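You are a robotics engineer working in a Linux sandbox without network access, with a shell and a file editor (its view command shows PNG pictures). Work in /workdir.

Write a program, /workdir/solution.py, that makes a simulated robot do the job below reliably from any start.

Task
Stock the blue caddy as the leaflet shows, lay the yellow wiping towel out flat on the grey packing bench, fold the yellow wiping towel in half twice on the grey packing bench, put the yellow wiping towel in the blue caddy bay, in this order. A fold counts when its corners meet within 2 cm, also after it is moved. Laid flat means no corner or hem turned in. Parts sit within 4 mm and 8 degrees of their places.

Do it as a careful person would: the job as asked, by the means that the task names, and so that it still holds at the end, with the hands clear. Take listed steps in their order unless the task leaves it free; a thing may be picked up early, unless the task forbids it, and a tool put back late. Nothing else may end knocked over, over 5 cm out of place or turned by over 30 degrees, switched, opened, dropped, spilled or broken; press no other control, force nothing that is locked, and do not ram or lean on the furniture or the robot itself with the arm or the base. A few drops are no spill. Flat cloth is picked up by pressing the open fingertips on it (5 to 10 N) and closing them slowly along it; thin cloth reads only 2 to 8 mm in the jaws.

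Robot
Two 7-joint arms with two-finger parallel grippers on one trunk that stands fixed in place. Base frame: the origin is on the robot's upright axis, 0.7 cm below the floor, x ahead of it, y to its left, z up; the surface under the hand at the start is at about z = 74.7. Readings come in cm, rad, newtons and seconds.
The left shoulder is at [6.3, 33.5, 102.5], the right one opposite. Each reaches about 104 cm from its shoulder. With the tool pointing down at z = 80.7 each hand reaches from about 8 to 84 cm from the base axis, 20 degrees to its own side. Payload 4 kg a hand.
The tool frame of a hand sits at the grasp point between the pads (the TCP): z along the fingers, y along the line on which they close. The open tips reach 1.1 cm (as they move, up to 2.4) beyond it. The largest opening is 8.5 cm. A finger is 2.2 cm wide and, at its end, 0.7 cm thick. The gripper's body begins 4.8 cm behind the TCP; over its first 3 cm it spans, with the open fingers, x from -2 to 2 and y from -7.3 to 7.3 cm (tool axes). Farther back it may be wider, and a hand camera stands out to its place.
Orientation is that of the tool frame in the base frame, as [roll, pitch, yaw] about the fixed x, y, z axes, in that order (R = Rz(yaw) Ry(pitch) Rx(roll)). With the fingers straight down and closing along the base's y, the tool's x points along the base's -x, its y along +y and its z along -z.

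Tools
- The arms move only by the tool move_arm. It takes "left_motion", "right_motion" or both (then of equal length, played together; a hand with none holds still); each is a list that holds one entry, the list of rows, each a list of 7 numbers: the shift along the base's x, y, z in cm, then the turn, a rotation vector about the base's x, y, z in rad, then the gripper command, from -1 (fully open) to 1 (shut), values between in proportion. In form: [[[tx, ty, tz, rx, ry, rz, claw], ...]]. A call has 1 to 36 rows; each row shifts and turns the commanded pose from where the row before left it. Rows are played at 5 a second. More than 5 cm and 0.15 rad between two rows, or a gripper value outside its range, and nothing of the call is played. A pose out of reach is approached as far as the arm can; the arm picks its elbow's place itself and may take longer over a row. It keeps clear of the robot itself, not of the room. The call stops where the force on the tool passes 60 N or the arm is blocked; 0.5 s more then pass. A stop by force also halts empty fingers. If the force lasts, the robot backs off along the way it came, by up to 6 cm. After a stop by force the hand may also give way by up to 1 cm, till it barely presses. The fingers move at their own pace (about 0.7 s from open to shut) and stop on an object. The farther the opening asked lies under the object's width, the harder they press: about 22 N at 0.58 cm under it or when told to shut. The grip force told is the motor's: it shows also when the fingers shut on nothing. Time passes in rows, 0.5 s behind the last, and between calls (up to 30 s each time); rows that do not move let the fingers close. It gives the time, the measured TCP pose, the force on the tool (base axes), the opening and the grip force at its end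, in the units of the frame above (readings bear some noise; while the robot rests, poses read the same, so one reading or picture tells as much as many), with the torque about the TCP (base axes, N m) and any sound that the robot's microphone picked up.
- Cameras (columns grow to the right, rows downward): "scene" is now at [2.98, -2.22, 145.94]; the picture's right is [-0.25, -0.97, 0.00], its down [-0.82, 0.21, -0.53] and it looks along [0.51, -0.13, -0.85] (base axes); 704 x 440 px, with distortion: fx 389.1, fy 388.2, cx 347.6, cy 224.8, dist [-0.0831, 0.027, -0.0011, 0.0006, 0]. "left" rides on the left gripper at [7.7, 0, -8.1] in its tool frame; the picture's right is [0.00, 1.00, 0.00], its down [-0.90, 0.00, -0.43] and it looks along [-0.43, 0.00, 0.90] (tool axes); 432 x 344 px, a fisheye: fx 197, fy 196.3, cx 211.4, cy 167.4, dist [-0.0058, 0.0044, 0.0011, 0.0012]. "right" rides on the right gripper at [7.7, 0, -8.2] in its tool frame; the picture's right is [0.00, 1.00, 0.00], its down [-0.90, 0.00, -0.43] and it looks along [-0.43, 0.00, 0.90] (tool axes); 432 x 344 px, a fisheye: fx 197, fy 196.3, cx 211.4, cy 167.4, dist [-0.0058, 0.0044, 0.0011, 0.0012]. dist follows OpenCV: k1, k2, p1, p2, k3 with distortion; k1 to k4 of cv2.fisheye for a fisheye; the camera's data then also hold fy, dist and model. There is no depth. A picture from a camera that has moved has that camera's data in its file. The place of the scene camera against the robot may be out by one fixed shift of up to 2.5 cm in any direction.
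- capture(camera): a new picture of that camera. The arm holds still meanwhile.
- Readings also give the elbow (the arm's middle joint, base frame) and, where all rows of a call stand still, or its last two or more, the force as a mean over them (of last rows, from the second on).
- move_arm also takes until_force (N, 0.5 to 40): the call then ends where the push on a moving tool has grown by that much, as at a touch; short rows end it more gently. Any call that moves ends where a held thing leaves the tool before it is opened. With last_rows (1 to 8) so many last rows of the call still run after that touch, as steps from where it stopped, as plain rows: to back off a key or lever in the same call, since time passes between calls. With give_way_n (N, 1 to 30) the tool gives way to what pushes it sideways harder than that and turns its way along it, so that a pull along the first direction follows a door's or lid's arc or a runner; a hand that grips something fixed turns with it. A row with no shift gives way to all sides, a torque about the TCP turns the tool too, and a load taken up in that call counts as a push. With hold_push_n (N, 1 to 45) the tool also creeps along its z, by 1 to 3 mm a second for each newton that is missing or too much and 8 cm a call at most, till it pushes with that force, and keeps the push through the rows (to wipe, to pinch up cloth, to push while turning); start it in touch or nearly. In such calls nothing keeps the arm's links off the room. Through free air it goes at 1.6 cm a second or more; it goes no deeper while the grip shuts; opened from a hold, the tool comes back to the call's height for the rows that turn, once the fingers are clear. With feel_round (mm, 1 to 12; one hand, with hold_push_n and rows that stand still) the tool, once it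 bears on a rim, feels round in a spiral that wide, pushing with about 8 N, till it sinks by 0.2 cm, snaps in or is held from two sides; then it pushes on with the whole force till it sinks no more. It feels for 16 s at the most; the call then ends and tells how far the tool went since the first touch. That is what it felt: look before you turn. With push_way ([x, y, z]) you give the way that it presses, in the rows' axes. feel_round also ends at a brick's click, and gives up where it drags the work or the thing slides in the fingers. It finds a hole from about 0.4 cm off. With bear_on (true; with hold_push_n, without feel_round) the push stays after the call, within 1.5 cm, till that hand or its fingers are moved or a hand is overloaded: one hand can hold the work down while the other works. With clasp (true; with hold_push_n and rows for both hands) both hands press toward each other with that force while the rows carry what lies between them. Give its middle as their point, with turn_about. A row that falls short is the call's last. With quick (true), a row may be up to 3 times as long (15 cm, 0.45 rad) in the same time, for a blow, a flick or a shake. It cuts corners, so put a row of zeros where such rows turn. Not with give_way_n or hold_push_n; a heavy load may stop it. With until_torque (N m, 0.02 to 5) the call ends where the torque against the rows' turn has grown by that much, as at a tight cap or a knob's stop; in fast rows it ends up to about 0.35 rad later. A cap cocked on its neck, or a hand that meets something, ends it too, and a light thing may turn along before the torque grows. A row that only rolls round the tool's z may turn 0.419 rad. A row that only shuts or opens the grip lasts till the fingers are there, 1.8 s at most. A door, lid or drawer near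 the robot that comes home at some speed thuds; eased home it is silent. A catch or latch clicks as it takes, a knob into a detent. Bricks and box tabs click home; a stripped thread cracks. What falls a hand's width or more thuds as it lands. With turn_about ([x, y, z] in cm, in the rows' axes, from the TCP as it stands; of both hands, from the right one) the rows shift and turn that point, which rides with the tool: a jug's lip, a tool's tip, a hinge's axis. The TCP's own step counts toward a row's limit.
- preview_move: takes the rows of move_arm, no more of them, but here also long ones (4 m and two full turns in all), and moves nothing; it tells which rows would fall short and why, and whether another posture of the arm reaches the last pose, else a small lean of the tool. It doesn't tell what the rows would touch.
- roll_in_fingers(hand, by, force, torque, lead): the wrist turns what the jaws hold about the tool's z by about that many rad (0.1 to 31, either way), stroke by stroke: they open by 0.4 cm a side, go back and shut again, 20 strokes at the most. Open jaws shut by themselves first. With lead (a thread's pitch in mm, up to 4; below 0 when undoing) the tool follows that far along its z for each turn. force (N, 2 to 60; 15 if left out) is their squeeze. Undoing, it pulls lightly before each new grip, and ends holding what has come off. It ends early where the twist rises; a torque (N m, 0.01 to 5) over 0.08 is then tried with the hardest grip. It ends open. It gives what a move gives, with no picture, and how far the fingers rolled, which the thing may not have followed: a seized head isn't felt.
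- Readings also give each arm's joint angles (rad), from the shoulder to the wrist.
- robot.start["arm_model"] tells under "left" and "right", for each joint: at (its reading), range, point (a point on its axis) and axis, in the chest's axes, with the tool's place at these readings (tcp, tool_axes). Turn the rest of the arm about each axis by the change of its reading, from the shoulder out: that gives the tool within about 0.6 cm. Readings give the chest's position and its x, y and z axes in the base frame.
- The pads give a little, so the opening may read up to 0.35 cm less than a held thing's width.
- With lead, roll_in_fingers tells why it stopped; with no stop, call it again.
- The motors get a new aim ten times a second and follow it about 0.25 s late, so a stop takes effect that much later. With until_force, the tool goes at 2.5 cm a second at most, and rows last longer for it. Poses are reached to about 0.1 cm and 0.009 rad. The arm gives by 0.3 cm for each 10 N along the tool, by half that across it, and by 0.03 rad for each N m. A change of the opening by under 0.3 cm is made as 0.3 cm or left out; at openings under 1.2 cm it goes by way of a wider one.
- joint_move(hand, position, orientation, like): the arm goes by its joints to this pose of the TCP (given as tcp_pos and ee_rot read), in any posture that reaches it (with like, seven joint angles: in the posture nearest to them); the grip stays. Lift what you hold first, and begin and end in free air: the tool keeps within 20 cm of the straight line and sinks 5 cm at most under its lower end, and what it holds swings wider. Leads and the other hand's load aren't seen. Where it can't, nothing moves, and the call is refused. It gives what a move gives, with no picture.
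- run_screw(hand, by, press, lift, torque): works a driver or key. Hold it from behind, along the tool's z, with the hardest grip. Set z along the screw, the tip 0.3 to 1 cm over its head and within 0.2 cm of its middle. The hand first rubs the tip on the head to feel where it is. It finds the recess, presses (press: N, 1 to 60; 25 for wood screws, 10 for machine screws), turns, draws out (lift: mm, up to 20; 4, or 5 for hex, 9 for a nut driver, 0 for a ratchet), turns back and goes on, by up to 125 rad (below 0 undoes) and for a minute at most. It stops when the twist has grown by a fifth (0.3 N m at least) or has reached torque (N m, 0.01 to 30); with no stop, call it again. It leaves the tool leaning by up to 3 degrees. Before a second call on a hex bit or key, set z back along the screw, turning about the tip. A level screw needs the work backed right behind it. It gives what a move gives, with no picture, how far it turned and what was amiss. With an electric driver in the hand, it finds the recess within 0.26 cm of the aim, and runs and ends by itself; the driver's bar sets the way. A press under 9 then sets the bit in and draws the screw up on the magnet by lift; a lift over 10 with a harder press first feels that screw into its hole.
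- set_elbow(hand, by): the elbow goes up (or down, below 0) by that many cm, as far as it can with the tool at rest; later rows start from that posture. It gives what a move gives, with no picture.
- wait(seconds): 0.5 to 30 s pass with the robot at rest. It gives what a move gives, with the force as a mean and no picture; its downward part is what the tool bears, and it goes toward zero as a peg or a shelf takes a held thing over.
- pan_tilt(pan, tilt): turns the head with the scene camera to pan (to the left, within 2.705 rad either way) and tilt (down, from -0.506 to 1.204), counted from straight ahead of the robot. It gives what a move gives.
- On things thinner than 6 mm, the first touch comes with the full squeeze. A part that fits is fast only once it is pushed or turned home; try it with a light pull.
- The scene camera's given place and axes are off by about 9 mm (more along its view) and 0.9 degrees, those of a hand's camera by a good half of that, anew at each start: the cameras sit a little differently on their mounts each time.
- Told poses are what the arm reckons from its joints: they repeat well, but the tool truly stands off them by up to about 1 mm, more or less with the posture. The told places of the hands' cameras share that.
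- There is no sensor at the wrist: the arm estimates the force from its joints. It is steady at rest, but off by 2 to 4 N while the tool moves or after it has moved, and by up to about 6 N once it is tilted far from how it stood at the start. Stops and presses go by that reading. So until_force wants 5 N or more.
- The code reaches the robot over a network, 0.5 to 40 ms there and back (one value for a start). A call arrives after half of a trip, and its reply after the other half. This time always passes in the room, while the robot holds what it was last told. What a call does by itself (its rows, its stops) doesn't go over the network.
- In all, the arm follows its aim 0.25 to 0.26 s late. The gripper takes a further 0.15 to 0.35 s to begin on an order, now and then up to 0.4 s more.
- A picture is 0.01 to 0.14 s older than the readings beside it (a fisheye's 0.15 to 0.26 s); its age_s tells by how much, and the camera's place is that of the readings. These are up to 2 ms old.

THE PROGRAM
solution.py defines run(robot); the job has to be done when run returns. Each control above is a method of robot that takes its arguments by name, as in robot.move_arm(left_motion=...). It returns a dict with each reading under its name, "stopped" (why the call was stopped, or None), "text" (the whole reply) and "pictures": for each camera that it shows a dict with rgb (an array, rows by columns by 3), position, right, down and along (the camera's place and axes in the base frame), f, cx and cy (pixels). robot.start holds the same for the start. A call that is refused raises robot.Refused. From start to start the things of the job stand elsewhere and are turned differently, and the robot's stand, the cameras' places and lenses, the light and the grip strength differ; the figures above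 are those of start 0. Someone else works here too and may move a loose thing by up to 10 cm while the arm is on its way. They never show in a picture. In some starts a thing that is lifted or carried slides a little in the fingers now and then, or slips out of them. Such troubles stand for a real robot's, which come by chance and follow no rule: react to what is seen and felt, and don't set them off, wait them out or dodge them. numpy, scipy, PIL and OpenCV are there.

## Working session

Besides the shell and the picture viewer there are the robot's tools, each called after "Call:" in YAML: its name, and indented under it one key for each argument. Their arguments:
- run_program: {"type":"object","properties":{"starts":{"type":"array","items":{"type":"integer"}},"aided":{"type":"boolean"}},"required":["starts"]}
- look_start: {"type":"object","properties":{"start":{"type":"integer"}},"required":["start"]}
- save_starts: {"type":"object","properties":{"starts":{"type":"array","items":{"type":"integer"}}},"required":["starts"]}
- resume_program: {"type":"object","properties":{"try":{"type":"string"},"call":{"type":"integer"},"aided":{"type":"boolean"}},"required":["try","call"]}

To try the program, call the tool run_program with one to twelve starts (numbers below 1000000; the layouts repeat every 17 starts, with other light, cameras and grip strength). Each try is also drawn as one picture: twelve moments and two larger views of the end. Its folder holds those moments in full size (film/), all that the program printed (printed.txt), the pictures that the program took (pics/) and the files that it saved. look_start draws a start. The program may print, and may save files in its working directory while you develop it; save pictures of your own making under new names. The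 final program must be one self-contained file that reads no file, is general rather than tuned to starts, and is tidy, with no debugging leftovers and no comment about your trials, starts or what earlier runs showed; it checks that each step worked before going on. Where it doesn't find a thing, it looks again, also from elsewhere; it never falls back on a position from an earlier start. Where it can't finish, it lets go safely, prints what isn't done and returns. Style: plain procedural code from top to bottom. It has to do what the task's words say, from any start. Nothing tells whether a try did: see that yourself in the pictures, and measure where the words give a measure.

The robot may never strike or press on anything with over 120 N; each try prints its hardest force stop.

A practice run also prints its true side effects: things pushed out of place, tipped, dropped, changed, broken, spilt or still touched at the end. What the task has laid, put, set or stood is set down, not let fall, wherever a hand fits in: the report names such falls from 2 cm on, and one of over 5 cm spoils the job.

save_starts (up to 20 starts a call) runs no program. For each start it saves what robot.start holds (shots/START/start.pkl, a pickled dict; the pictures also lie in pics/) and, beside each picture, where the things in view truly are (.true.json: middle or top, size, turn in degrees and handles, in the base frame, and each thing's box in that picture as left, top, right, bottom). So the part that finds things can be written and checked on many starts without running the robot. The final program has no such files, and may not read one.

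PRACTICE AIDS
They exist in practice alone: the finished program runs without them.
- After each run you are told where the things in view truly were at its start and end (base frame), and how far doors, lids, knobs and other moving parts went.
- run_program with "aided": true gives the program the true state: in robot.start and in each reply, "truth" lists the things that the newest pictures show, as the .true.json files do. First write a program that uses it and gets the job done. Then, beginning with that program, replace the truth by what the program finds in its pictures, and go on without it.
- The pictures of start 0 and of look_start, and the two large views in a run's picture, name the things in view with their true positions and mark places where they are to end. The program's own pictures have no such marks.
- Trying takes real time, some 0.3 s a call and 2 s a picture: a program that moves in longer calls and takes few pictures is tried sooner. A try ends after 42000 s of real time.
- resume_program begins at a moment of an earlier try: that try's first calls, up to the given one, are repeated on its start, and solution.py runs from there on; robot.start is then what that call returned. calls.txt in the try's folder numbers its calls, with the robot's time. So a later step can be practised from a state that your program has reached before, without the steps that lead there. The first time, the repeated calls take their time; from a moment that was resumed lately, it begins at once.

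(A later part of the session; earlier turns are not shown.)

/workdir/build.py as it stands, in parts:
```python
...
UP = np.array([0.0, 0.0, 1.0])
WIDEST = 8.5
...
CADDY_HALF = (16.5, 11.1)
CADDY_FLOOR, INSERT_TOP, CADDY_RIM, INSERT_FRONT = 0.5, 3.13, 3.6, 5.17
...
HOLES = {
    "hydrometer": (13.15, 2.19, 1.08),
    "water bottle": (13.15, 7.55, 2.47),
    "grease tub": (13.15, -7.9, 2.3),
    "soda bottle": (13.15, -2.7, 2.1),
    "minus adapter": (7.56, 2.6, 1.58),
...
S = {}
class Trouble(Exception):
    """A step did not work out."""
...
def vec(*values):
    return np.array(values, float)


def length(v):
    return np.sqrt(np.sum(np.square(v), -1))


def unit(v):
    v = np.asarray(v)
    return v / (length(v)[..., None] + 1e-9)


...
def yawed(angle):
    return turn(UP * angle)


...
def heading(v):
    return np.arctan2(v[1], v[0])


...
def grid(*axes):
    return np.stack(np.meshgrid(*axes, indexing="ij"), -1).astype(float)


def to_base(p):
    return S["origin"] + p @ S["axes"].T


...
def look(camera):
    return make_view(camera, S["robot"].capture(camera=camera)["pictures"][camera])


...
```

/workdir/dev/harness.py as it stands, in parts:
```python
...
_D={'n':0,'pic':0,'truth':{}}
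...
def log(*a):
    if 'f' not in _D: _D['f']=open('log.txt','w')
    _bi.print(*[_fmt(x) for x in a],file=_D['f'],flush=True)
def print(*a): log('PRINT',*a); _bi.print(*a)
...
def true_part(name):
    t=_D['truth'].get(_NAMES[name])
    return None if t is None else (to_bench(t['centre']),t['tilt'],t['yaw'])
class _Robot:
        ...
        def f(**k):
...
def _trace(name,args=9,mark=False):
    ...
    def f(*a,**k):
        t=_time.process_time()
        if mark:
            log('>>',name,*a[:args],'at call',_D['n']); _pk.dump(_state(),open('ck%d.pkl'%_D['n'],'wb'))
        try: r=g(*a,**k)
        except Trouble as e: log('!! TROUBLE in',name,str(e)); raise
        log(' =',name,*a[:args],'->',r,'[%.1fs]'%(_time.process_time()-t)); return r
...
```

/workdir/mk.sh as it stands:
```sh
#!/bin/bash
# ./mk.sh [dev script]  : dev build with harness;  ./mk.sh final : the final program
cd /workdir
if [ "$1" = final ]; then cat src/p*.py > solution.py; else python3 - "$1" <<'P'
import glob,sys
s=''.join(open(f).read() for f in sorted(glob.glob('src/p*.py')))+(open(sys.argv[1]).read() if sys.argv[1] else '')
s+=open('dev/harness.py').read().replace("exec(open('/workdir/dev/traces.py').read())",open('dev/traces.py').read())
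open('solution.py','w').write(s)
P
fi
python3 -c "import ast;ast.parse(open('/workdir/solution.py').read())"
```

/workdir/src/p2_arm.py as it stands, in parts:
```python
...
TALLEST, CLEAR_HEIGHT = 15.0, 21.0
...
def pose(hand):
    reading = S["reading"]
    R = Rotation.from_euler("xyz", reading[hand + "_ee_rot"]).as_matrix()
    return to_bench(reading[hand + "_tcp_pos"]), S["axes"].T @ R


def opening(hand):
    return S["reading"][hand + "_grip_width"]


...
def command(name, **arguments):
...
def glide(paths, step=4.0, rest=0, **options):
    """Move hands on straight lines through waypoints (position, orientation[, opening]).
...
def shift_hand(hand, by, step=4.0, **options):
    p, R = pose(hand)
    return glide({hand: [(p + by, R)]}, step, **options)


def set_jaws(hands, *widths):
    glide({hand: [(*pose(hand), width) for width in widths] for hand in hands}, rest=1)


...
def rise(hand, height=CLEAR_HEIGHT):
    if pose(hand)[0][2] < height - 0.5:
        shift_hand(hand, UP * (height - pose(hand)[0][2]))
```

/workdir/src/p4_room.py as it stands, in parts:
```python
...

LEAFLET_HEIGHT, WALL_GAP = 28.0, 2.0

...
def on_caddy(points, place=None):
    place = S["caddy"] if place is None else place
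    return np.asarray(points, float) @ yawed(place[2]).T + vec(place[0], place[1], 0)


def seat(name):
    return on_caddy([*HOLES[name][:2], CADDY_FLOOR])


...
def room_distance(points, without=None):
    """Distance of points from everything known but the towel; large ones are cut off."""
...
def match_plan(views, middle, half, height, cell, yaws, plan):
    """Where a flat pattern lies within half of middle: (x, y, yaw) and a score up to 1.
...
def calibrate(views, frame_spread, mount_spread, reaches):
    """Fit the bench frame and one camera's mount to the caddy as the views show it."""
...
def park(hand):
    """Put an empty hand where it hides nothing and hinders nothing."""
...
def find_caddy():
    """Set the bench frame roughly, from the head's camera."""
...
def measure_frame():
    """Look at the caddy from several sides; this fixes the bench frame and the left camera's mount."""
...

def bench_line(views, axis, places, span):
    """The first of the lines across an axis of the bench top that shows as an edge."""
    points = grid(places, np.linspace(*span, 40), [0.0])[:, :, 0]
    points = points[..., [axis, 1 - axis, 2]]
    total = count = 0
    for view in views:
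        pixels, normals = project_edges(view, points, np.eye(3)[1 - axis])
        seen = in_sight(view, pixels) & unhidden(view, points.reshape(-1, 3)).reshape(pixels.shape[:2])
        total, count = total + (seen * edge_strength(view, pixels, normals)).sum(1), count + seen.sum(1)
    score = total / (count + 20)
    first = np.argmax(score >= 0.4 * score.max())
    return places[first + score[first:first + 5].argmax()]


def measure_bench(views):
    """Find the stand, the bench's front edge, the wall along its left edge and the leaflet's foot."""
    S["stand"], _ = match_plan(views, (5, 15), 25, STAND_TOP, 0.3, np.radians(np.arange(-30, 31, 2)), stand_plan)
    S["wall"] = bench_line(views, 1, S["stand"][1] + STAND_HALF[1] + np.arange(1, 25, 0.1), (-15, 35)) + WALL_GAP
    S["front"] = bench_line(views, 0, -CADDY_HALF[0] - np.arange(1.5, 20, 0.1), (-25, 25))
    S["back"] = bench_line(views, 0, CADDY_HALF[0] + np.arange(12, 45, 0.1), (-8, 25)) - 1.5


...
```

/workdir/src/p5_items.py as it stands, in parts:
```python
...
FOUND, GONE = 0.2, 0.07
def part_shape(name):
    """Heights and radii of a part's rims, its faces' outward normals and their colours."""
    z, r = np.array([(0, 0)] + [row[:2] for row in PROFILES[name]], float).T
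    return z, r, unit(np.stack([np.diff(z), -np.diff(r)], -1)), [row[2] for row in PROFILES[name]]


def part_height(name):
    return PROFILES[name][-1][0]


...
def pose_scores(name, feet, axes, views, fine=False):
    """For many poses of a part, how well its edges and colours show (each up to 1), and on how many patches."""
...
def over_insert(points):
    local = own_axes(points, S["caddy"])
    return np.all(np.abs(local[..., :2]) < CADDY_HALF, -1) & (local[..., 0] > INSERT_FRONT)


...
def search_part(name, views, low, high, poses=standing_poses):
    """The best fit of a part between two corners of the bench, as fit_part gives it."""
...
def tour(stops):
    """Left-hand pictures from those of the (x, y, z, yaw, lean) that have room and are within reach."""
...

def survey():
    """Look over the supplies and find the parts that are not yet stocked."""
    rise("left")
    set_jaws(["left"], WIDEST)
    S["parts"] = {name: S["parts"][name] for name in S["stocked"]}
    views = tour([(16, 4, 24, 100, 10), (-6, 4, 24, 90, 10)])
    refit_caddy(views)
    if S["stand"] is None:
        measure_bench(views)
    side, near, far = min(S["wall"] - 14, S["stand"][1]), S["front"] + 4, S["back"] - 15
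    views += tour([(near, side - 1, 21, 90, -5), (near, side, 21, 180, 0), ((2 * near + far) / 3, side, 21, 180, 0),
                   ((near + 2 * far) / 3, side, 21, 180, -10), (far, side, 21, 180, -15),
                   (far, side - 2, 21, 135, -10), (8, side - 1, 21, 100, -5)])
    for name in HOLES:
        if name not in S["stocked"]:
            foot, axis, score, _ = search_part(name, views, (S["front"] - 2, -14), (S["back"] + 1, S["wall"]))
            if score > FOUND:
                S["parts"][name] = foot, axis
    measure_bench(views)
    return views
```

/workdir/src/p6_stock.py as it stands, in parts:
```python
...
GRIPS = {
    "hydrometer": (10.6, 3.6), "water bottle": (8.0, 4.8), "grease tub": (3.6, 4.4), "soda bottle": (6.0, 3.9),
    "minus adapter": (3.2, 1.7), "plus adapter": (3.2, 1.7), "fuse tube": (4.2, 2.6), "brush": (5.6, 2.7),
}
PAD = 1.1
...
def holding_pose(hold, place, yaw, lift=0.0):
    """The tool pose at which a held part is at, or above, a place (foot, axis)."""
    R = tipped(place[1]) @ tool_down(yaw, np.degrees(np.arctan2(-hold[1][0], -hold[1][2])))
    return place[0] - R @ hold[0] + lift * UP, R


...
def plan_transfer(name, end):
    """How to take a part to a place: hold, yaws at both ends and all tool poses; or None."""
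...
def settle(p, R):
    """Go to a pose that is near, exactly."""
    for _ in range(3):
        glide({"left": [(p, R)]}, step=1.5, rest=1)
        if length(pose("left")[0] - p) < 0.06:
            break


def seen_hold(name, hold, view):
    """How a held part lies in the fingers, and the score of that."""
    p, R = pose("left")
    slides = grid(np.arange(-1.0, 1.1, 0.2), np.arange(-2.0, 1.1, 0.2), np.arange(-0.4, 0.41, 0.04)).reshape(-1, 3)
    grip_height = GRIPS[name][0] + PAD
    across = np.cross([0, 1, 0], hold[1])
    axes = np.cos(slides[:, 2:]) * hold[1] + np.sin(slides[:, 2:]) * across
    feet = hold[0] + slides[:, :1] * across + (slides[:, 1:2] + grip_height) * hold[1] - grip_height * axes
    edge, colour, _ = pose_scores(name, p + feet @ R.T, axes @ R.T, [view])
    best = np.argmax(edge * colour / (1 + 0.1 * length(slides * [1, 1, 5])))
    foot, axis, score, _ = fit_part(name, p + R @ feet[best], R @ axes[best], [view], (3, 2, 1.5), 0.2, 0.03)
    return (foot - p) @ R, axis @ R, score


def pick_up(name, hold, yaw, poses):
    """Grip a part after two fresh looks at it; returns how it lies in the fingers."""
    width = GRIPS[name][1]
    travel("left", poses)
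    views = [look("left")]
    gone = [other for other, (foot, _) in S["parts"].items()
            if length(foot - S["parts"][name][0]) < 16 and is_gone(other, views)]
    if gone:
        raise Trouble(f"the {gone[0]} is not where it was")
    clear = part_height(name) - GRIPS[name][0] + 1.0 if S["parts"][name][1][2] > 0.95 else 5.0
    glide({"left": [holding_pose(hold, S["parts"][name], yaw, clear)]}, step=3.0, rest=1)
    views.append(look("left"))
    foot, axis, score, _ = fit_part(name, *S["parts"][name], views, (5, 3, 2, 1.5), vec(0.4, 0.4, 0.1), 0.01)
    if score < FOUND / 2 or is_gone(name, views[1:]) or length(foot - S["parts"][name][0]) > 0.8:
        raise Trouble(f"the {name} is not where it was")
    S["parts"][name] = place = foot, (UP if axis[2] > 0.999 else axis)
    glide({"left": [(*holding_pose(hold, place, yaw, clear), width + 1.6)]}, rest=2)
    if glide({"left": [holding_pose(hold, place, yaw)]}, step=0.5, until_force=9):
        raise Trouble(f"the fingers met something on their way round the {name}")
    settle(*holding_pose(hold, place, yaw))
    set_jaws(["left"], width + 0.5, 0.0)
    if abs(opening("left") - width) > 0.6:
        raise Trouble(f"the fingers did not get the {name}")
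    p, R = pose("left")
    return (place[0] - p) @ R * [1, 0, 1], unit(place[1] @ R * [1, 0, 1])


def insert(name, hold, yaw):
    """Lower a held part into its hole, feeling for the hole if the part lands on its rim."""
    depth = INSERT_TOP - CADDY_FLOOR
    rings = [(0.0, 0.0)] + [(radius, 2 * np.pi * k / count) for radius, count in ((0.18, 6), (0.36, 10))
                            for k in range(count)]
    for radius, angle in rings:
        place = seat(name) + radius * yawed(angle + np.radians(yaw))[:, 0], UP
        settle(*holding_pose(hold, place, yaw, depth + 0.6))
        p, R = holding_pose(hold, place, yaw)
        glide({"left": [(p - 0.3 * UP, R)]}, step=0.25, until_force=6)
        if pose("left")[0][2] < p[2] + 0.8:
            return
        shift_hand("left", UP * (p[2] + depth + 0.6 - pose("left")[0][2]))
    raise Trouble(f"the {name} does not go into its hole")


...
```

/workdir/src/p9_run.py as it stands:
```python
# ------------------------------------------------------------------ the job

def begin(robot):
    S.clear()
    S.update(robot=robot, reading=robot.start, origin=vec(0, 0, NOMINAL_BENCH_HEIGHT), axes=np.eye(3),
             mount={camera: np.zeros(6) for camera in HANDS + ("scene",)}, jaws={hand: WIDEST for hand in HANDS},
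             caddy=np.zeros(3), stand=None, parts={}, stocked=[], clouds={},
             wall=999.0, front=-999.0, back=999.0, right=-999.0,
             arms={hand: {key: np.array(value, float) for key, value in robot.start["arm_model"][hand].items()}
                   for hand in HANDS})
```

View /workdir/v/a.png

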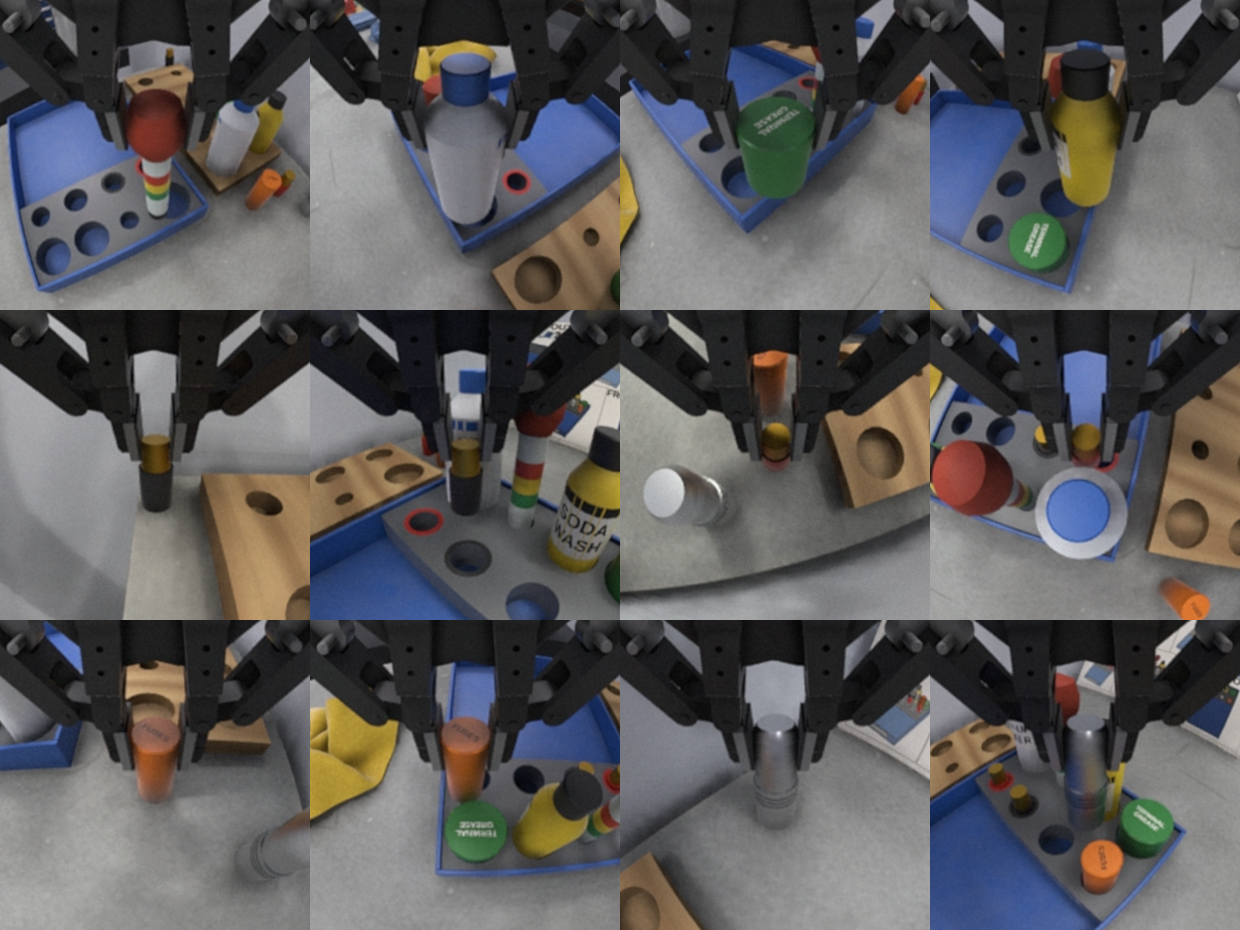

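```bash
cd /workdir && python3 - <<'E'
s=open('src/p4_room.py').read()
s=s.replace('''    first = np.argmax(score >= 0.4 * score.max())
    return places[first + score[first:first + 5].argmax()]''','''    first = np.argmax(score >= 0.7 * score.max())
    return places[first + score[first:first + 8].argmax()]''').replace("WALL_GAP = 28.0, 2.0","WALL_GAP = 28.0, 1.0")
s=s.replace("-CADDY_HALF[0] - np.arange(1.5, 20, 0.1)","-CADDY_HALF[0] - np.arange(2, 11, 0.1)").replace("(-8, 25)) - 1.5","(-8, 25)) - 0.8")
s=s.replace('''def bench_line(''','''def aim_head():
    """Turn the head to the caddy and the bench on its right, and fit its camera's place to the caddy."""
    way = to_base(vec(0, -16, 0)) - look("scene")["told_position"]
    command("pan_tilt", pan=float(heading(way)), tilt=float(min(np.arctan2(-way[2], length(way[:2])), 1.2)))
    command("wait", seconds=0.5)
    view = look("scene")
    place, _ = match_plan([view], S["caddy"], 8, 2.5, 0.3, [S["caddy"][2]], caddy_plan)
    S["mount"]["scene"][:3] += view["told_axes"] @ S["axes"] @ ((S["caddy"] - place) * [1, 1, 0])
    return calibrate([view], 1e-4, 1.0, (5, 4, 3, 2, 1.5)) > 0.4


def bench_line(''')
open('src/p4_room.py','w').write(s)

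s=open('src/p5_items.py').read()
a=s.index("def survey(")
s=s[:a]+'''def place_parts(views, names, right, may_lie):
    """Note where the views show the named parts; those in may_lie are also sought lying."""
    low, high = (S["front"] - 1, right), (S["back"] + 2, S["wall"])
    for name in names:
        best = search_part(name, views, low, high)
        if name in may_lie or best[2] < 1.4 * FOUND:
            best = max(best, search_part(name, views, low, high, fallen_poses), key=lambda fit: fit[2])
        if best[2] > FOUND:
            S["parts"][name] = best[0], (UP if best[1][2] > 0.995 else best[1])


def survey(may_lie=()):
    """Look over the supplies and find the parts that are not yet stocked."""
    rise("left")
    S["parts"] = {name: S["parts"][name] for name in S["stocked"]}
    views = tour([(16, 4, 24, 100, 10), (-6, 4, 24, 90, 10), (-12, 8, 23, 135, 0)])
    refit_caddy(views)
    if S["stand"] is None:
        measure_bench(views)
    side, near, far = min(S["wall"] - 13, S["stand"][1]), S["front"] + 5, S["back"] - 14
    views += tour([(near, side - 1, 21, 100, -5), (near, side, 21, 180, 0), ((2 * near + far) / 3, side, 21, 180, 0),
                   ((near + 2 * far) / 3, side, 21, 180, -10), (far, side, 21, 180, -25),
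                   (far, side - 4, 21, 150, -25), (8, side - 1, 21, 100, -5)])
    place_parts(views, [name for name in HOLES if name not in S["parts"]], -18, may_lie)
    measure_bench(views)
    missing = [name for name in HOLES if name not in S["parts"]]
    if missing:
        views += tour([(far, 0, 21, 180, -25), (far, -25, 21, 180, -30), (-5, -22, 21, 180, 0), (-8, -2, 21, 180, 0)])
        place_parts(views, missing, -45, missing)


'''
open('src/p5_items.py','w').write(s)

s=open('src/p6_stock.py').read()
a=s.index("def seen_hold("); b=s.index("def pick_up(")
s=s[:a]+'''def check_hold(name):
    """Look whether the held part has slid in the fingers and the caddy has moved; returns whether either has."""
    views, caddy_was = [look("left"), look("scene")], S["caddy"]
    (p, R), (foot, axis) = pose("left"), S["hold"]
    foot, axis, grip_height = p + R @ foot, R @ axis, GRIPS[name][0] + PAD
    slides = grid(np.arange(-0.8, 0.9, 0.2), np.arange(-2.0, 1.1, 0.2), np.arange(-0.36, 0.37, 0.04)).reshape(-1, 3)
    across = np.cross(R[:, 1], axis)
    axes = np.cos(slides[:, 2:]) * axis + np.sin(slides[:, 2:]) * across
    feet = foot + slides[:, :1] * across + (slides[:, 1:2] + grip_height) * axis - grip_height * axes
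    edge, colour, _ = pose_scores(name, feet, axes, views)
    best = np.argmax(edge * (colour + 1) / (1 + 0.15 * length(slides * [2, 1, 6])))
    new_foot, new_axis, _, _ = fit_part(name, feet[best], axes[best], views, (3, 2, 1.5), 0.2, 0.02)
    slid = length((new_foot - foot) * [1, 1, 0.5]) > 0.25
    if slid:
        foot, axis = new_foot, new_axis
        S["hold"] = (foot - p) @ R * [1, 0, 1], unit(axis @ R * [1, 0, 1])
    S["parts"][name] = foot, axis
    refit_caddy(views[:1]) or refit_caddy(views)
    del S["parts"][name]
    return slid or length(S["caddy"] - caddy_was) > 0.5


'''+s[b:]
s=s.replace('''"""Grip a part after two fresh looks at it; returns how it lies in the fingers."""''','''"""Grip a part after two fresh looks at it, and note how it lies in the fingers."""''')
s=s.replace('''    return (place[0] - p) @ R * [1, 0, 1], unit(place[1] @ R * [1, 0, 1])
''','''    S["hold"] = (place[0] - p) @ R * [1, 0, 1], unit(place[1] @ R * [1, 0, 1])
    del S["parts"][name]
    shift_hand("left", 2 * UP, step=0.7)
''')
a=s.index("def insert(")
s=s[:a]+'''def insert(name, yaw):
    """Lower the held part into its hole, feeling for the hole if the part lands on its rim."""
    hover = INSERT_TOP - CADDY_FLOOR + 0.7
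    offsets = [radius * yawed(np.radians(yaw) + 2 * np.pi * k / count)[:, 0]
               for radius, count in ((0.0, 1), (0.18, 6), (0.36, 10)) for k in range(count)]
    tries = 0
    for count in range(24):
        place = seat(name) + offsets[tries % len(offsets)], UP
        settle(*holding_pose(S["hold"], place, yaw, hover))
        p, R = holding_pose(S["hold"], place, yaw)
        glide({"left": [(p - 0.8 * UP, R)]}, step=0.25, until_force=6)
        if pose("left")[0][2] < p[2] + 0.9:
            return
        shift_hand("left", UP * max(p[2] + hover - pose("left")[0][2], 0.7))
        tries = 0 if count % 3 == 0 and check_hold(name) else tries + 1
    raise Trouble(f"the {name} does not go into its hole")


def let_go(width):
    """Open the left hand just enough, take it up and open it fully."""
    S["hold"] = None
    set_jaws(["left"], width)
    shift_hand("left", 3 * UP, step=1.0)
    rise("left")
    set_jaws(["left"], WIDEST)


def set_down(name, place, yaw):
    glide({"left": [holding_pose(S["hold"], place, yaw, 2.5)]}, step=2.0)
    glide({"left": [holding_pose(S["hold"], place, yaw, -1.0)]}, step=0.25, until_force=6)
    S["parts"][name] = place
    let_go(GRIPS[name][1] + 1.0)


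def free_spots(name):
    """Places in the caddy's bay and on the bench behind it that have room for a part, the best first."""
    spots = on_caddy([(x, y, CADDY_FLOOR) for x in (-6, -9) for y in (0, -4, 4)] + [(27, 0, 0), (27, -8, 0)])
    room = room_distance(spots + 4 * UP, name)
    return [spot for spot, free in zip(spots, room) if free > 6]


def transfer(name):
    """Take a part to its hole or, if the hand cannot, to where it can be gripped better."""
    ends = [(seat(name), UP)] + [(spot, UP) for spot in free_spots(name)[:1]]
    if S["parts"][name][1][2] < 0.95:
        axis, radius = yawed(S["caddy"][2]) @ vec(0, -1, 0), part_shape(name)[1].max()
        ends += [(spot + radius * UP - part_height(name) / 2 * axis, axis) for spot in free_spots(name)[:1]]
    for end in ends:
        plan = plan_transfer(name, end)
        if plan:
            break
    else:
        raise Trouble(f"there is no room to grip the {name}")
    hold, first, last, poses = plan
    pick_up(name, hold, first, poses)
    glide({"left": poses[2:-2]}, step=3.0, rest=1)
    if poses[-3][0][2] > poses[-2][0][2] + 6:
        check_hold(name)
        end = (seat(name), UP) if end is ends[0] else end
        glide({"left": [holding_pose(S["hold"], end, last, lift) for lift in (poses[-3][0][2] - poses[-2][0][2], 5)]},
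              step=2.0, rest=1)
    check_hold(name)
    if over_insert(end[0]):
        insert(name, last)
        S["parts"][name] = seat(name), UP
        let_go(GRIPS[name][1] + 1.0)
    else:
        set_down(name, end, last)


def is_seated(name):
    """Whether a fresh look shows a part at the bottom of its hole."""
    if length(S["parts"][name][0] - seat(name)) > 1.0:
        return False
    views = [look("left"), look("scene")]
    refit_caddy(views)
    foot, axis, score, _ = fit_part(name, seat(name), UP, views, shift=vec(0.1, 0.1, 0.5), tilt=0.02)
    return score > GONE and abs(foot[2] - CADDY_FLOOR) < 0.6 and axis[2] > 0.99


def free_left_hand(name):
    """After trouble: stand whatever is still held in a free place, and take the hand up."""
    if S["hold"] is None or opening("left") < 0.8:
        let_go(min(opening("left") + 1.0, WIDEST))
        return
    yaw = np.degrees(heading(pose("left")[1][:, 1])) - 90
    try:
        place = (free_spots(name) or [on_caddy([-6, 0, CADDY_FLOOR])])[0], UP
        over = holding_pose(S["hold"], place, yaw, TALLEST + 1)
        rise("left", over[0][2])
        glide({"left": [over]}, step=3.0)
        check_hold(name)
        set_down(name, place, yaw)
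    except Trouble:
        shift_hand("left", -UP * pose("left")[0][2], step=0.4, until_force=6)
        let_go(opening("left") + 1.0)


def stock_part(name):
    """Bring a part into its hole, with fresh tries after any trouble; returns whether it is there."""
    for _ in range(7):
        try:
            if name not in S["parts"]:
                raise Trouble(f"the {name} is not to be seen")
            if not is_seated(name):
                transfer(name)
                if not is_seated(name):
                    continue
            S["stocked"].append(name)
            return True
        except Trouble as trouble:
            print(f"{name}: {trouble}; looking again")
            free_left_hand(name)
            survey([name])
    return False


'''
open('src/p6_stock.py','w').write(s)
s=open('src/p9_run.py').read()
s=s.replace("stocked=[],","stocked=[], hold=None,")
open('src/p9_run.py','w').write(s)
E
cat > dev/d2.py <<'E'
def dev_run(robot):
    begin(robot); find_caddy(); park("right"); measure_frame(); park("left"); aim_head(); survey()
    for name in HOLES: stock_part(name)
    park("left"); look("scene")
E
cat > dev/traces.py <<'E'
for _n,_a in (('search_part',1),('measure_frame',0),('aim_head',0),('pick_up',1),('insert',1),('is_seated',1),('transfer',1)): _trace(_n,_a)
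for _n in ('stock_part','survey'): _trace(_n,1,True)
_rc=refit_caddy
def refit_caddy(v):
    r=_rc(v); log(' = caddy',r,S['caddy']); return r
_mb=measure_bench
def measure_bench(v): _mb(v); log('BENCH',S['wall'],S['front'],S['back'],S['stand'])
_fp=fit_part
def fit_part(*a,**k): _D['fit']=r=_fp(*a,**k); return r
_ch=check_hold
def check_hold(name):
    hold=S['hold']; r=_ch(name); p,R=pose('left'); t=true_part(name); f=_D['fit']
    log('HOLD',name[:5],r,'dfoot',f[0]-p-R@hold[0],'dax',(f[1]-R@hold[1])[:2],'s',f[2],*(['T',t[0]-p-R@(hold[0]+hold[1]*part_height(name)/2),t[1]] if t else []),'w',opening('left'),'pic',_D['pic']-1); return r
_is=is_seated
def is_seated(name):
    _D['fit']=None; r=_is(name); t=true_part(name); f=_D['fit']
    if f: log('SEAT',name[:5],r,f[0]-seat(name),f[1][:2],f[2],*(['T',t[0]-seat(name)-UP*part_height(name)/2,t[1]] if t else []))
    return r
E
./mk.sh dev/d2.py
```

```text
(no output)
```

Call:
run_program:
  starts: [10,14,15,3,7,11]
  aided: true

```text
start 10: the program ran to its end; ended at 5426 s after 1575 calls; force stops 0; side effects: none; picture: runs/011_start10/film.png
truly, at the start (base frame, cm): soda wash bottle middle [44.5, 72.1, 80.5], turned 62.0 degrees; top-up water bottle middle [55.6, 86.9, 81.0], turned 60.0 degrees; terminal grease tub middle [33.6, 74.6, 77.5], turned -59.0 degrees; bulb hydrometer middle [37.5, 68.1, 82.0], turned -59.0 degrees; spare fuse tube middle [26.7, 70.4, 78.1], turned -59.0 degrees; plus post adapter middle [58.2, 72.2, 76.7], turned 17.0 degrees; minus post adapter middle [18.0, 70.3, 76.7], turned 21.0 degrees; terminal brush middle [18.3, 56.6, 78.6], turned -132.0 degrees; yellow wiping towel middle [57.7, 29.2, 76.2], its own corners [[58.3, 25.1, 74.6], [48.5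, 25.0, 74.6], [50.3, 34.7, 76.5], [71.6, 23.8, 74.6]], 30% lying open; grey packing bench top [79.8, 29.6, 74.3], turned -59.0 degrees; blue caddy bay top [39.1, 48.3, 74.8], turned -59.0 degrees; blue call-out caddy middle [43.8, 51.1, 76.1], turned -59.0 degrees; supplies stand middle [32.1, 69.2, 75.2], turned -59.0 degrees
truly, at the end (base frame, cm): soda wash bottle middle [44.5, 72.1, 80.5], turned 62.0 degrees; top-up water bottle middle [55.6, 86.9, 81.0], turned 60.0 degrees; terminal grease tub middle [33.6, 74.6, 77.5], turned -59.0 degrees; bulb hydrometer middle [37.5, 68.1, 82.0], turned -59.0 degrees; spare fuse tube middle [26.7, 70.4, 78.1], turned -59.0 degrees; plus post adapter middle [58.2, 72.2, 76.7], turned 17.0 degrees; minus post adapter middle [18.0, 70.3, 76.7], turned 21.0 degrees; terminal brush middle [18.3, 56.6, 78.6], turned -132.0 degrees; yellow wiping towel middle [57.7, 29.2, 76.2], its own corners [[58.3, 25.1, 74.6], [48.5, 25.0, 74.6], [50.3, 34.7, 76.5], [71.6, 23.8, 74.6]], 30% lying open; grey packing bench top [79.8, 29.6, 74.3], turned -59.0 degrees; blue caddy bay top [39.1, 48.3, 74.8], turned -59.0 degrees; blue call-out caddy middle [43.8, 51.1, 76.1], turned -59.0 degrees; supplies stand middle [32.1, 69.2, 75.2], turned -59.0 degrees
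b: the grease tub is not to be seen; looking again
grease tub: the grease tub is not to be seen; looking again
grease tub: the grease tub is not to be seen; looking again
grease tub: the grease tub is not to be seen; looking again
grease tub: the grease tub is not to be seen; looking again
grease tub: the grease tub is not to be seen; looking again
soda bottle: the soda bottle is not to be seen; looking again
soda bottle: the soda bottle is not to be seen; looking again
soda bottle: the soda bottle is not to be seen; looking again
soda bottle: the soda bottle is not to be seen; looking again
soda bottle: the soda bottle is not to be seen; looking again
soda bottle: the soda bottle is not to be seen; looking again
soda bottle: the soda bottle is not to be seen; looking again
minus adapter: the minus adapter is not to be seen; looking again
minus adapter: the minus adapter is not to be seen; looking again
minus adapter: the minus adapter is not to be seen; looking again
minus adapter: the minus adapter is not to be seen; looking again
minus adapter: the minus adapter is not to be seen; looking again
minus adapter: the minus adapter is not to be seen; looking again
minus adapter: the minus adapter is not to be seen; looking again
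plus adapter: the plus adapter is not to be seen; looking again
plus adapter: the plus adapter is not to be seen; looking again
plus adapter: the plus adapter is not to be seen; looking again
plus adapter: the plus adapter is not to be seen; looking again
plus adapter: the plus adapter is not to be seen; looking again
plus adapter: the plus adapter is not to be seen; looking again
plus adapter: the plus adapter is not to be seen; looking again
fuse tube: the fuse tube is not to be seen; looking again
fuse tube: the fuse tube is not to be seen; looking again
fuse tube: the fuse tube is not to be seen; looking again
fuse tube: the fuse tube is not to be seen; looking again
fuse tube: the fuse tube is not to be seen; looking again
fuse tube: the fuse tube is not to be seen; looking again
fuse tube: the fuse tube is not to be seen; looking again
brush: there is no room to grip the brush; looking again
brush: there is no room to grip the brush; looking again
brush: there is no room to grip the brush; looking again
brush: there is no room to grip the brush; looking again
brush: there is no room to grip the brush; looking again
brush: there is no room to grip the brush; looking again
brush: there is no room to grip the brush; looking again

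start 14: the program ran to its end; ended at 367 s after 238 calls; force stops 0; side effects: none; picture: runs/011_start14/film.png
truly, at the start (base frame, cm): soda wash bottle middle [59.4, 48.3, 79.3], turned 140.0 degrees; top-up water bottle middle [67.5, 47.2, 80.3], turned 36.0 degrees; terminal grease tub middle [42.8, 51.0, 76.8], turned -82.0 degrees; bulb hydrometer middle [43.9, 43.5, 81.3], turned -82.0 degrees; spare fuse tube middle [34.9, 49.9, 77.4], turned -82.0 degrees; plus post adapter middle [22.3, 47.8, 76.0], turned -115.0 degrees; minus post adapter middle [35.8, 55.2, 76.0], turned -167.0 degrees; terminal brush middle [21.5, 37.9, 77.9], turned 39.0 degrees; yellow wiping towel middle [47.0, -0.2, 75.5], its own corners [[45.9, -4.2, 73.9], [36.8, -0.4, 73.9], [42.4, 7.8, 75.8], [57.6, -10.7, 73.9]], 30% lying open; grey packing bench top [67.4, -8.6, 73.6], turned -82.0 degrees; blue caddy bay top [37.5, 24.7, 74.1], turned -82.0 degrees; supplies stand middle [39.4, 46.7, 74.5], turned -82.0 degrees; blue call-out caddy middle [42.9, 25.5, 75.4], turned -82.0 degrees; call-out leaflet middle [90.5, 41.3, 86.8], turned -82.0 degrees
truly, at the end (base frame, cm): soda wash bottle middle [56.3, 24.7, 79.8], turned 140.0 degrees; top-up water bottle middle [54.9, 34.8, 80.8], turned 36.0 degrees; terminal grease tub middle [57.0, 19.5, 76.8], turned -82.0 degrees; bulb hydrometer middle [55.6, 29.5, 81.3], turned -82.0 degrees; spare fuse tube middle [51.6, 18.7, 77.4], turned -37.0 degrees; plus post adapter middle [49.4, 34.0, 76.5], turned 50.0 degrees; minus post adapter middle [50.1, 29.1, 76.5], turned 148.0 degrees; terminal brush middle [50.9, 24.0, 78.4], turned -80.0 degrees; yellow wiping towel middle [47.0, -0.2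, 75.5], its own corners [[45.9, -4.2, 73.9], [36.8, -0.4, 73.9], [42.4, 7.8, 75.8], [57.6, -10.7, 73.9]], 30% lying open; grey packing bench top [67.4, -8.6, 73.6], turned -82.0 degrees; blue caddy bay top [37.5, 24.7, 74.1], turned -82.0 degrees; supplies stand middle [39.4, 46.7, 74.5], turned -82.0 degrees; blue call-out caddy middle [42.9, 25.5, 75.4], turned -82.0 degrees; blue work t-shirt middle [52.2, -32.2, 77.7], its own corners (two of the hem, then the upper outer ends) [[54.6, -18.2, 73.7], [54.0, -32.0, 73.7], [43.4, -24.8, 73.8], [59.0, -24.3, 73.7]], the middle of its top edge [53.3, -46.1, 74.5], 13% lying open

start 15: the program ran to its end; ended at 15 s after 5 calls; force stops 0; side effects: none; picture: runs/011_start15/film.png
truly, at the start (base frame, cm): soda wash bottle middle [89.5, 31.2, 80.1], turned -5.0 degrees; top-up water bottle middle [71.9, 26.2, 81.6], turned -98.0 degrees; terminal grease tub middle [65.0, 34.8, 77.5], turned -98.0 degrees; bulb hydrometer middle [64.0, 27.2, 82.0], turned -98.0 degrees; spare fuse tube middle [46.5, 42.1, 77.7], turned 99.0 degrees; plus post adapter middle [84.5, 33.8, 76.7], turned 145.0 degrees; minus post adapter middle [42.5, 34.7, 76.7], turned 12.0 degrees; terminal brush middle [42.0, 27.8, 78.6], turned -98.0 degrees; yellow wiping towel middle [55.2, -15.7, 76.2], its own corners [[53.0, -19.2, 74.6], [45.3, -13.1, 74.6], [52.9, -6.7, 76.6], [62.5, -28.6, 74.6]], 30% lying open; grey packing bench top [72.5, -29.3, 74.3], turned -98.0 degrees; blue caddy bay top [52.7, 10.9, 74.8], turned -98.0 degrees; supplies stand middle [60.5, 31.5, 75.3], turned -98.0 degrees; blue call-out caddy middle [58.2, 10.2, 76.1], turned -98.0 degrees; blue work t-shirt middle [51.5, -47.9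, 78.4], its own corners (two of the hem, then the upper outer ends) [[57.6, -35.1, 74.5], [53.2, -48.2, 74.4], [45.0, -38.4, 74.6], [60.2, -42.1, 74.4]], the middle of its top edge [48.8, -61.6, 75.2], 13% lying open
truly, at the end (base frame, cm): soda wash bottle middle [89.5, 31.2, 80.1], turned -5.0 degrees; top-up water bottle middle [71.9, 26.2, 81.6], turned -98.0 degrees; terminal grease tub middle [65.0, 34.8, 77.5], turned -98.0 degrees; bulb hydrometer middle [64.0, 27.2, 82.0], turned -98.0 degrees; spare fuse tube middle [46.5, 42.1, 77.7], turned 99.0 degrees; plus post adapter middle [84.5, 33.8, 76.7], turned 145.0 degrees; minus post adapter middle [42.5, 34.7, 76.7], turned 12.0 degrees; terminal brush middle [42.0, 27.8, 78.6], turned -98.0 degrees; yellow wiping towel middle [55.2, -15.7, 76.2], its own corners [[53.0, -19.2, 74.6], [45.3, -13.1, 74.6], [52.9, -6.7, 76.6], [62.5, -28.6, 74.6]], 30% lying open; grey packing bench top [72.5, -29.3, 74.3], turned -98.0 degrees; blue caddy bay top [52.7, 10.9, 74.8], turned -98.0 degrees; blue call-out caddy middle [58.2, 10.2, 76.1], turned -98.0 degrees; blue work t-shirt middle [51.5, -47.9, 78.4], its own corners (two of the hem, then the upper outer ends) [[57.6, -35.1, 74.5], [53.2, -48.2, 74.4], [45.0, -38.4, 74.6], [60.2, -42.1, 74.4]], the middle of its top edge [48.8, -61.6, 75.2], 13% lying open; supplies stand middle [60.5, 31.5, 75.3], turned -98.0 degrees
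CRASH Trouble('the left hand cannot reach [ 6.  0. 15.]')

start 3: the program ran to its end; ended at 371 s after 235 calls; force stops 0; side effects: none; picture: runs/011_start3/film.png
truly, at the start (base frame, cm): soda wash bottle middle [68.1, 30.7, 80.9], turned -103.0 degrees; top-up water bottle middle [66.4, 23.3, 81.9], turned -103.0 degrees; terminal grease tub middle [60.3, 32.5, 77.9], turned -103.0 degrees; bulb hydrometer middle [84.1, 19.1, 81.9], turned -19.0 degrees; spare fuse tube middle [52.4, 34.2, 78.5], turned -103.0 degrees; plus post adapter middle [38.4, 35.1, 77.1], turned 122.0 degrees; minus post adapter middle [66.2, 36.5, 77.1], turned -153.0 degrees; terminal brush middle [43.0, 28.6, 79.5], turned -103.0 degrees; yellow wiping towel middle [46.0, -16.9, 76.6], its own corners [[43.5, -20.2, 75.0], [36.4, -13.5, 75.0], [44.5, -7.8, 76.9], [52.2, -30.5, 75.0]], 30% lying open; grey packing bench top [62.1, -32.0, 74.7], turned -103.0 degrees; blue caddy bay top [45.9, 9.8, 75.2], turned -103.0 degrees; blue call-out caddy middle [51.3, 8.6, 76.5], turned -103.0 degrees; supplies stand middle [55.5, 29.6, 75.6], turned -103.0 degrees
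truly, at the end (base frame, cm): soda wash bottle middle [63.6, 3.1, 80.9], turned -103.0 degrees; top-up water bottle middle [65.7, 13.1, 81.9], turned -102.0 degrees; terminal grease tub middle [62.4, -2.0, 77.9], turned -88.0 degrees; bulb hydrometer middle [64.5, 7.8, 82.4], turned -19.0 degrees; spare fuse tube middle [57.0, -0.8, 78.5], turned -58.0 degrees; plus post adapter middle [60.3, 14.2, 77.6], turned 32.0 degrees; minus post adapter middle [59.2, 9.4, 77.6], turned 162.0 degrees; terminal brush middle [58.1, 4.3, 79.5], turned -102.0 degrees; yellow wiping towel middle [46.0, -16.9, 76.6], its own corners [[43.5, -20.2, 75.0], [36.4, -13.5, 75.0], [44.5, -7.8, 76.9], [52.2, -30.5, 75.0]], 30% lying open; grey packing bench top [62.1, -32.0, 74.7], turned -103.0 degrees; blue caddy bay top [46.0, 9.8, 75.2], turned -103.0 degrees; blue work t-shirt middle [39.5, -48.7, 78.8], its own corners (two of the hem, then the upper outer ends) [[46.7, -36.5, 74.9], [41.2, -49.1, 74.8], [33.9, -38.7, 74.9], [48.7, -43.7, 74.8]], the middle of its top edge [35.6, -62.1, 75.6], 13% lying open; supplies stand middle [55.5, 29.6, 75.6], turned -103.0 degrees; blue call-out caddy middle [51.3, 8.6, 76.5], turned -103.0 degrees

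start 7: the program ran to its end; ended at 398 s after 261 calls; force stops 0; side effects: none; picture: runs/011_start7/film.png
truly, at the start (base frame, cm): soda wash bottle middle [60.0, 38.9, 79.9], turned -93.0 degrees; top-up water bottle middle [59.6, 31.3, 80.9], turned -93.0 degrees; terminal grease tub middle [76.1, 28.0, 76.3], turned -142.0 degrees; bulb hydrometer middle [52.5, 40.3, 81.3], turned -109.0 degrees; spare fuse tube middle [30.1, 39.0, 77.0], turned 70.0 degrees; plus post adapter middle [48.0, 44.7, 76.0], turned 176.0 degrees; minus post adapter middle [37.6, 44.8, 76.0], turned 48.0 degrees; terminal brush middle [35.6, 32.7, 78.4], turned -93.0 degrees; yellow wiping towel middle [46.1, -11.7, 75.5], its own corners [[44.2, -15.4, 73.9], [36.1, -9.9, 73.9], [43.2, -2.9, 75.9], [54.5, -24.0, 73.9]], 30% lying open; grey packing bench top [64.5, -23.9, 73.6], turned -93.0 degrees; blue caddy bay top [41.7, 14.6, 74.1], turned -93.0 degrees; blue call-out caddy middle [47.1, 14.3, 75.4], turned -93.0 degrees; supplies stand middle [47.8, 35.8, 74.6], turned -93.0 degrees; blue work t-shirt middle [44.9, -44.1, 77.7], its own corners (two of the hem, then the upper outer ends) [[50.0, -30.8, 73.8], [46.7, -44.3, 73.8], [37.8, -35.1, 73.9], [53.1, -37.6, 73.7]], the middle of its top edge [43.3, -58.0, 74.5], 13% lying open
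truly, at the end (base frame, cm): soda wash bottle middle [60.2, 10.9, 79.9], turned -94.0 degrees; top-up water bottle middle [60.7, 21.1, 80.9], turned -93.0 degrees; terminal grease tub middle [59.9, 5.7, 76.8], turned -143.0 degrees; bulb hydrometer middle [60.3, 15.8, 81.3], turned -109.0 degrees; spare fuse tube middle [54.2, 6.0, 77.5], turned 70.0 degrees; plus post adapter middle [55.2, 21.6, 76.5], turned 131.0 degrees; minus post adapter middle [54.8, 16.4, 76.5], turned -12.0 degrees; terminal brush middle [54.5, 11.3, 78.4], turned -93.0 degrees; yellow wiping towel middle [46.1, -11.7, 75.5], its own corners [[44.2, -15.4, 73.9], [36.1, -9.9, 73.9], [43.2, -2.9, 75.9], [54.5, -24.0, 73.9]], 30% lying open; grey packing bench top [64.5, -23.9, 73.6], turned -93.0 degrees; blue caddy bay top [41.7, 14.6, 74.1], turned -93.0 degrees; blue work t-shirt middle [44.9, -44.1, 77.7], its own corners (two of the hem, then the upper outer ends) [[50.0, -30.8, 73.8], [46.7, -44.3, 73.8], [37.8, -35.1, 73.9], [53.1, -37.6, 73.7]], the middle of its top edge [43.3, -58.0, 74.5], 13% lying open; supplies stand middle [47.8, 35.8, 74.6], turned -93.0 degrees; blue call-out caddy middle [47.1, 14.3, 75.4], turned -93.0 degrees
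plus adapter: the plus adapter is not where it was; looking again

start 11: the program ran to its end; ended at 412 s after 263 calls; force stops 0; side effects: none; picture: runs/011_start11/film.png
truly, at the start (base frame, cm): soda wash bottle middle [65.1, 55.4, 80.2], turned 165.0 degrees; top-up water bottle middle [75.6, 47.5, 81.2], turned -157.0 degrees; terminal grease tub middle [49.3, 51.3, 77.6], turned -78.0 degrees; bulb hydrometer middle [50.9, 43.8, 82.1], turned -78.0 degrees; spare fuse tube middle [41.5, 49.6, 78.3], turned -78.0 degrees; plus post adapter middle [33.6, 48.1, 77.3], turned -24.0 degrees; minus post adapter middle [29.5, 52.4, 76.8], turned -100.0 degrees; terminal brush middle [35.2, 40.6, 79.2], turned -78.0 degrees; yellow wiping towel middle [55.6, 0.6, 76.3], its own corners [[54.6, -3.5, 74.7], [45.4, -0.1, 74.7], [50.5, 8.3, 76.7], [66.7, -9.4, 74.7]], 30% lying open; grey packing bench top [76.3, -6.8, 74.4], turned -79.0 degrees; blue caddy bay top [44.8, 25.0, 74.9], turned -79.0 degrees; supplies stand middle [46.2, 46.7, 75.4], turned -78.0 degrees; blue call-out caddy middle [50.1, 26.0, 76.2], turned -79.0 degrees
truly, at the end (base frame, cm): soda wash bottle middle [63.6, 25.9, 80.7], turned 165.0 degrees; top-up water bottle middle [61.8, 36.0, 81.7], turned -172.0 degrees; terminal grease tub middle [64.6, 20.7, 77.6], turned -78.0 degrees; bulb hydrometer middle [62.6, 30.6, 82.1], turned -78.0 degrees; spare fuse tube middle [59.1, 19.6, 78.3], turned -33.0 degrees; plus post adapter middle [56.2, 35.0, 77.3], turned -46.0 degrees; minus post adapter middle [57.1, 30.0, 77.3], turned -145.0 degrees; terminal brush middle [58.2, 24.8, 79.2], turned -79.0 degrees; yellow wiping towel middle [55.6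, 0.6, 76.3], its own corners [[54.6, -3.5, 74.7], [45.4, -0.1, 74.7], [50.5, 8.3, 76.7], [66.7, -9.4, 74.7]], 30% lying open; grey packing bench top [76.3, -6.8, 74.4], turned -79.0 degrees; blue caddy bay top [44.8, 25.0, 74.9], turned -79.0 degrees; supplies stand middle [46.2, 46.7, 75.4], turned -78.0 degrees; blue call-out caddy middle [50.1, 26.0, 76.2], turned -79.0 degrees; blue work t-shirt middle [62.3, -31.2, 78.5], its own corners (two of the hem, then the upper outer ends) [[64.1, -17.1, 74.6], [64.1, -30.9, 74.5], [53.2, -24.2, 74.7], [68.7, -22.9, 74.5]], the middle of its top edge [64.1, -45.0, 75.3], 13% lying open
plus adapter: a move was stopped: stopped in row 6 (left hand): the held thing left the tool; the commanded pose is now the measured one; looking again
```

```bash
cd /workdir; grep "BENCH\|aim_head\|measure_fr\|= caddy" runs/011_start10/log.txt | head -5; rm -rf runs/011_start10/pics runs/011_start10/v[1-9]*.pkl; for s in 3 7 11 14; do echo "== $s"; grep -h "BENCH" runs/011_start$s/log.txt | head -2 | tr '\n' ' '; grep aim_head runs/011_start$s/log.txt; grep "^SEAT" runs/011_start$s/log.txt | python3 -c "
import sys,re
print(*['%s:%s/%s'%(l.split()[1][:3],*np) for l in sys.stdin for f in [re.findall(r'-?\d+\.\d*',l)] for np in [(f[2],f[5])]])"; echo pecks $(grep -c "until_force:6" runs/011_start$s/log.txt); python3 - $s <<'E'
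import sys,re
for l in open(f'runs/011_start{sys.argv[1]}/log.txt'):
    if l.startswith('HOLD'):
        f=[float(x) for x in re.findall(r'-?\d+\.\d*',l)]
        if 'True' in l or max(map(abs,f[6:9]))>.3: print(l.strip())
E
done; grep -B4 -A1 "held thing left" runs/011_start11/log.txt | head -5 | cut -c1-120; grep "search_part plus" runs/011_start{7,11}/log.txt
```

```text
= measure_frame -> False [0.7s]
= aim_head -> False [0.1s]
= caddy False [0. 0. 0.]
BENCH 14.30 -19.50 29.40 [-20. -2.8 0. ]
BENCH 11.60 -19.50 29.10 [-20. -2.8 0. ]
== 3
BENCH 35.30 -20.50 39.10 [-0.8 20.6 -0.03] BENCH 32.50 -20.40 39.20 [-0.5 21.2 0. ] = aim_head -> True [0.1s]
hyd:0.24/0.41 wat:0.28/0.64 gre:0.1/0.44 sod:0.23/0.14 min:-0.16/0.09 plu:0.22/0.31 fus:0.12/0.54 bru:0.05/0.44
pecks 8
HOLD hydro True dfoot [ 0.48 -0.01 0.02] dax [-0.03 -0. ] s 0.31 T [ 0.14 -0.13 0.02] 0 w 3.54 pic 24
== 7
BENCH 32.00 -20.50 39.20 [-0.5 20.6 -0.03] BENCH 32.60 -20.50 39.10 [-0.5 21.2 0. ] = aim_head -> True [0.2s]
hyd:0.17/0.32 wat:0.18/0.64 gre:0.15/0.10 sod:0.08/0.15 min:-0.02/0.08 plu:0.24/0.25 fus:0.03/0.51 bru:-0.03/0.47
pecks 8
== 11
BENCH 35.30 -20.40 39.40 [ 0.1 20. 0. ] BENCH 32.60 -20.40 39.20 [ 0.1 20.9 0. ] = aim_head -> True [0.1s]
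hyd:0.15/0.35 wat:0.15/0.62 gre:0.01/0.46 sod:0.13/0.61 min:0.12/0.37 plu:0.16/0.35 fus:0.1/0.48 bru:0.04/0.45
pecks 8
== 14
BENCH 31.90 -20.60 39.10 [-0.8 20.6 -0.03] BENCH 32.50 -20.60 39.00 [-0.5 21.2 0. ] = aim_head -> True [0.2s]
hyd:0.08/0.34 wat:0.21/0.64 gre:0.03/0.41 sod:0.09/0.58 min:0.11/0.32 plu:0.2/0.15 fus:-0.02/0.52 bru:0.2/0.44
pecks 8
#169 move_ t260 l [-12.22 24.33 6.42] R(-105,-24,0) F [ 1 0 -1] w 1.77 q3 -0.50 ey 21.58 
#170 move_ t262 l [-12.21 24.28 8.39] R(-105,-24,0) F [ 1 0 -2] w 1.77 q3 -0.53 ey 21.56 
= pick_up plus adapter -> None [0.2s]
#171 move_ t263 l [-7.82 20.46 13.86] R(-115,-24,-1) F [-2 -1 -2] w 0.00 q3 -0.68 ey 20.82 
!! NOTE 171 stopped in row 6 (left hand): the held thing left the tool; the commanded pose is now the measured one
runs/011_start7/log.txt:= search_part plus adapter -> ([-0.75 30.31 0.01] [-0.02 -0.01 1. ] 0.29 0.05) [0.8s]
runs/011_start7/log.txt:= search_part plus adapter -> ([-0.88 30.21 0.05] [-0.02 0. 1. ] 0.30 0.05) [0.9s]
runs/011_start7/log.txt:= search_part plus adapter -> ([ 2.85 -18.54 1.11] [0.76 0.49 0.42] 0.17 0.25) [1.0s]
runs/011_start11/log.txt:= search_part plus adapter -> ([-12.12 24.88 0.53] [ 0. -0.01 1. ] 0.34 0.05) [0.6s]
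runs/011_start11/log.txt:= search_part plus adapter -> ([-10.99 24.06 1.88] [ 0.01 -0.01 1. ] 0.41 0.04) [0.9s]
runs/011_start11/log.txt:= search_part plus adapter -> ([-10.71 22.66 3.21] [-0.17 0.98 0.14] 0.13 0.07) [0.9s]
```

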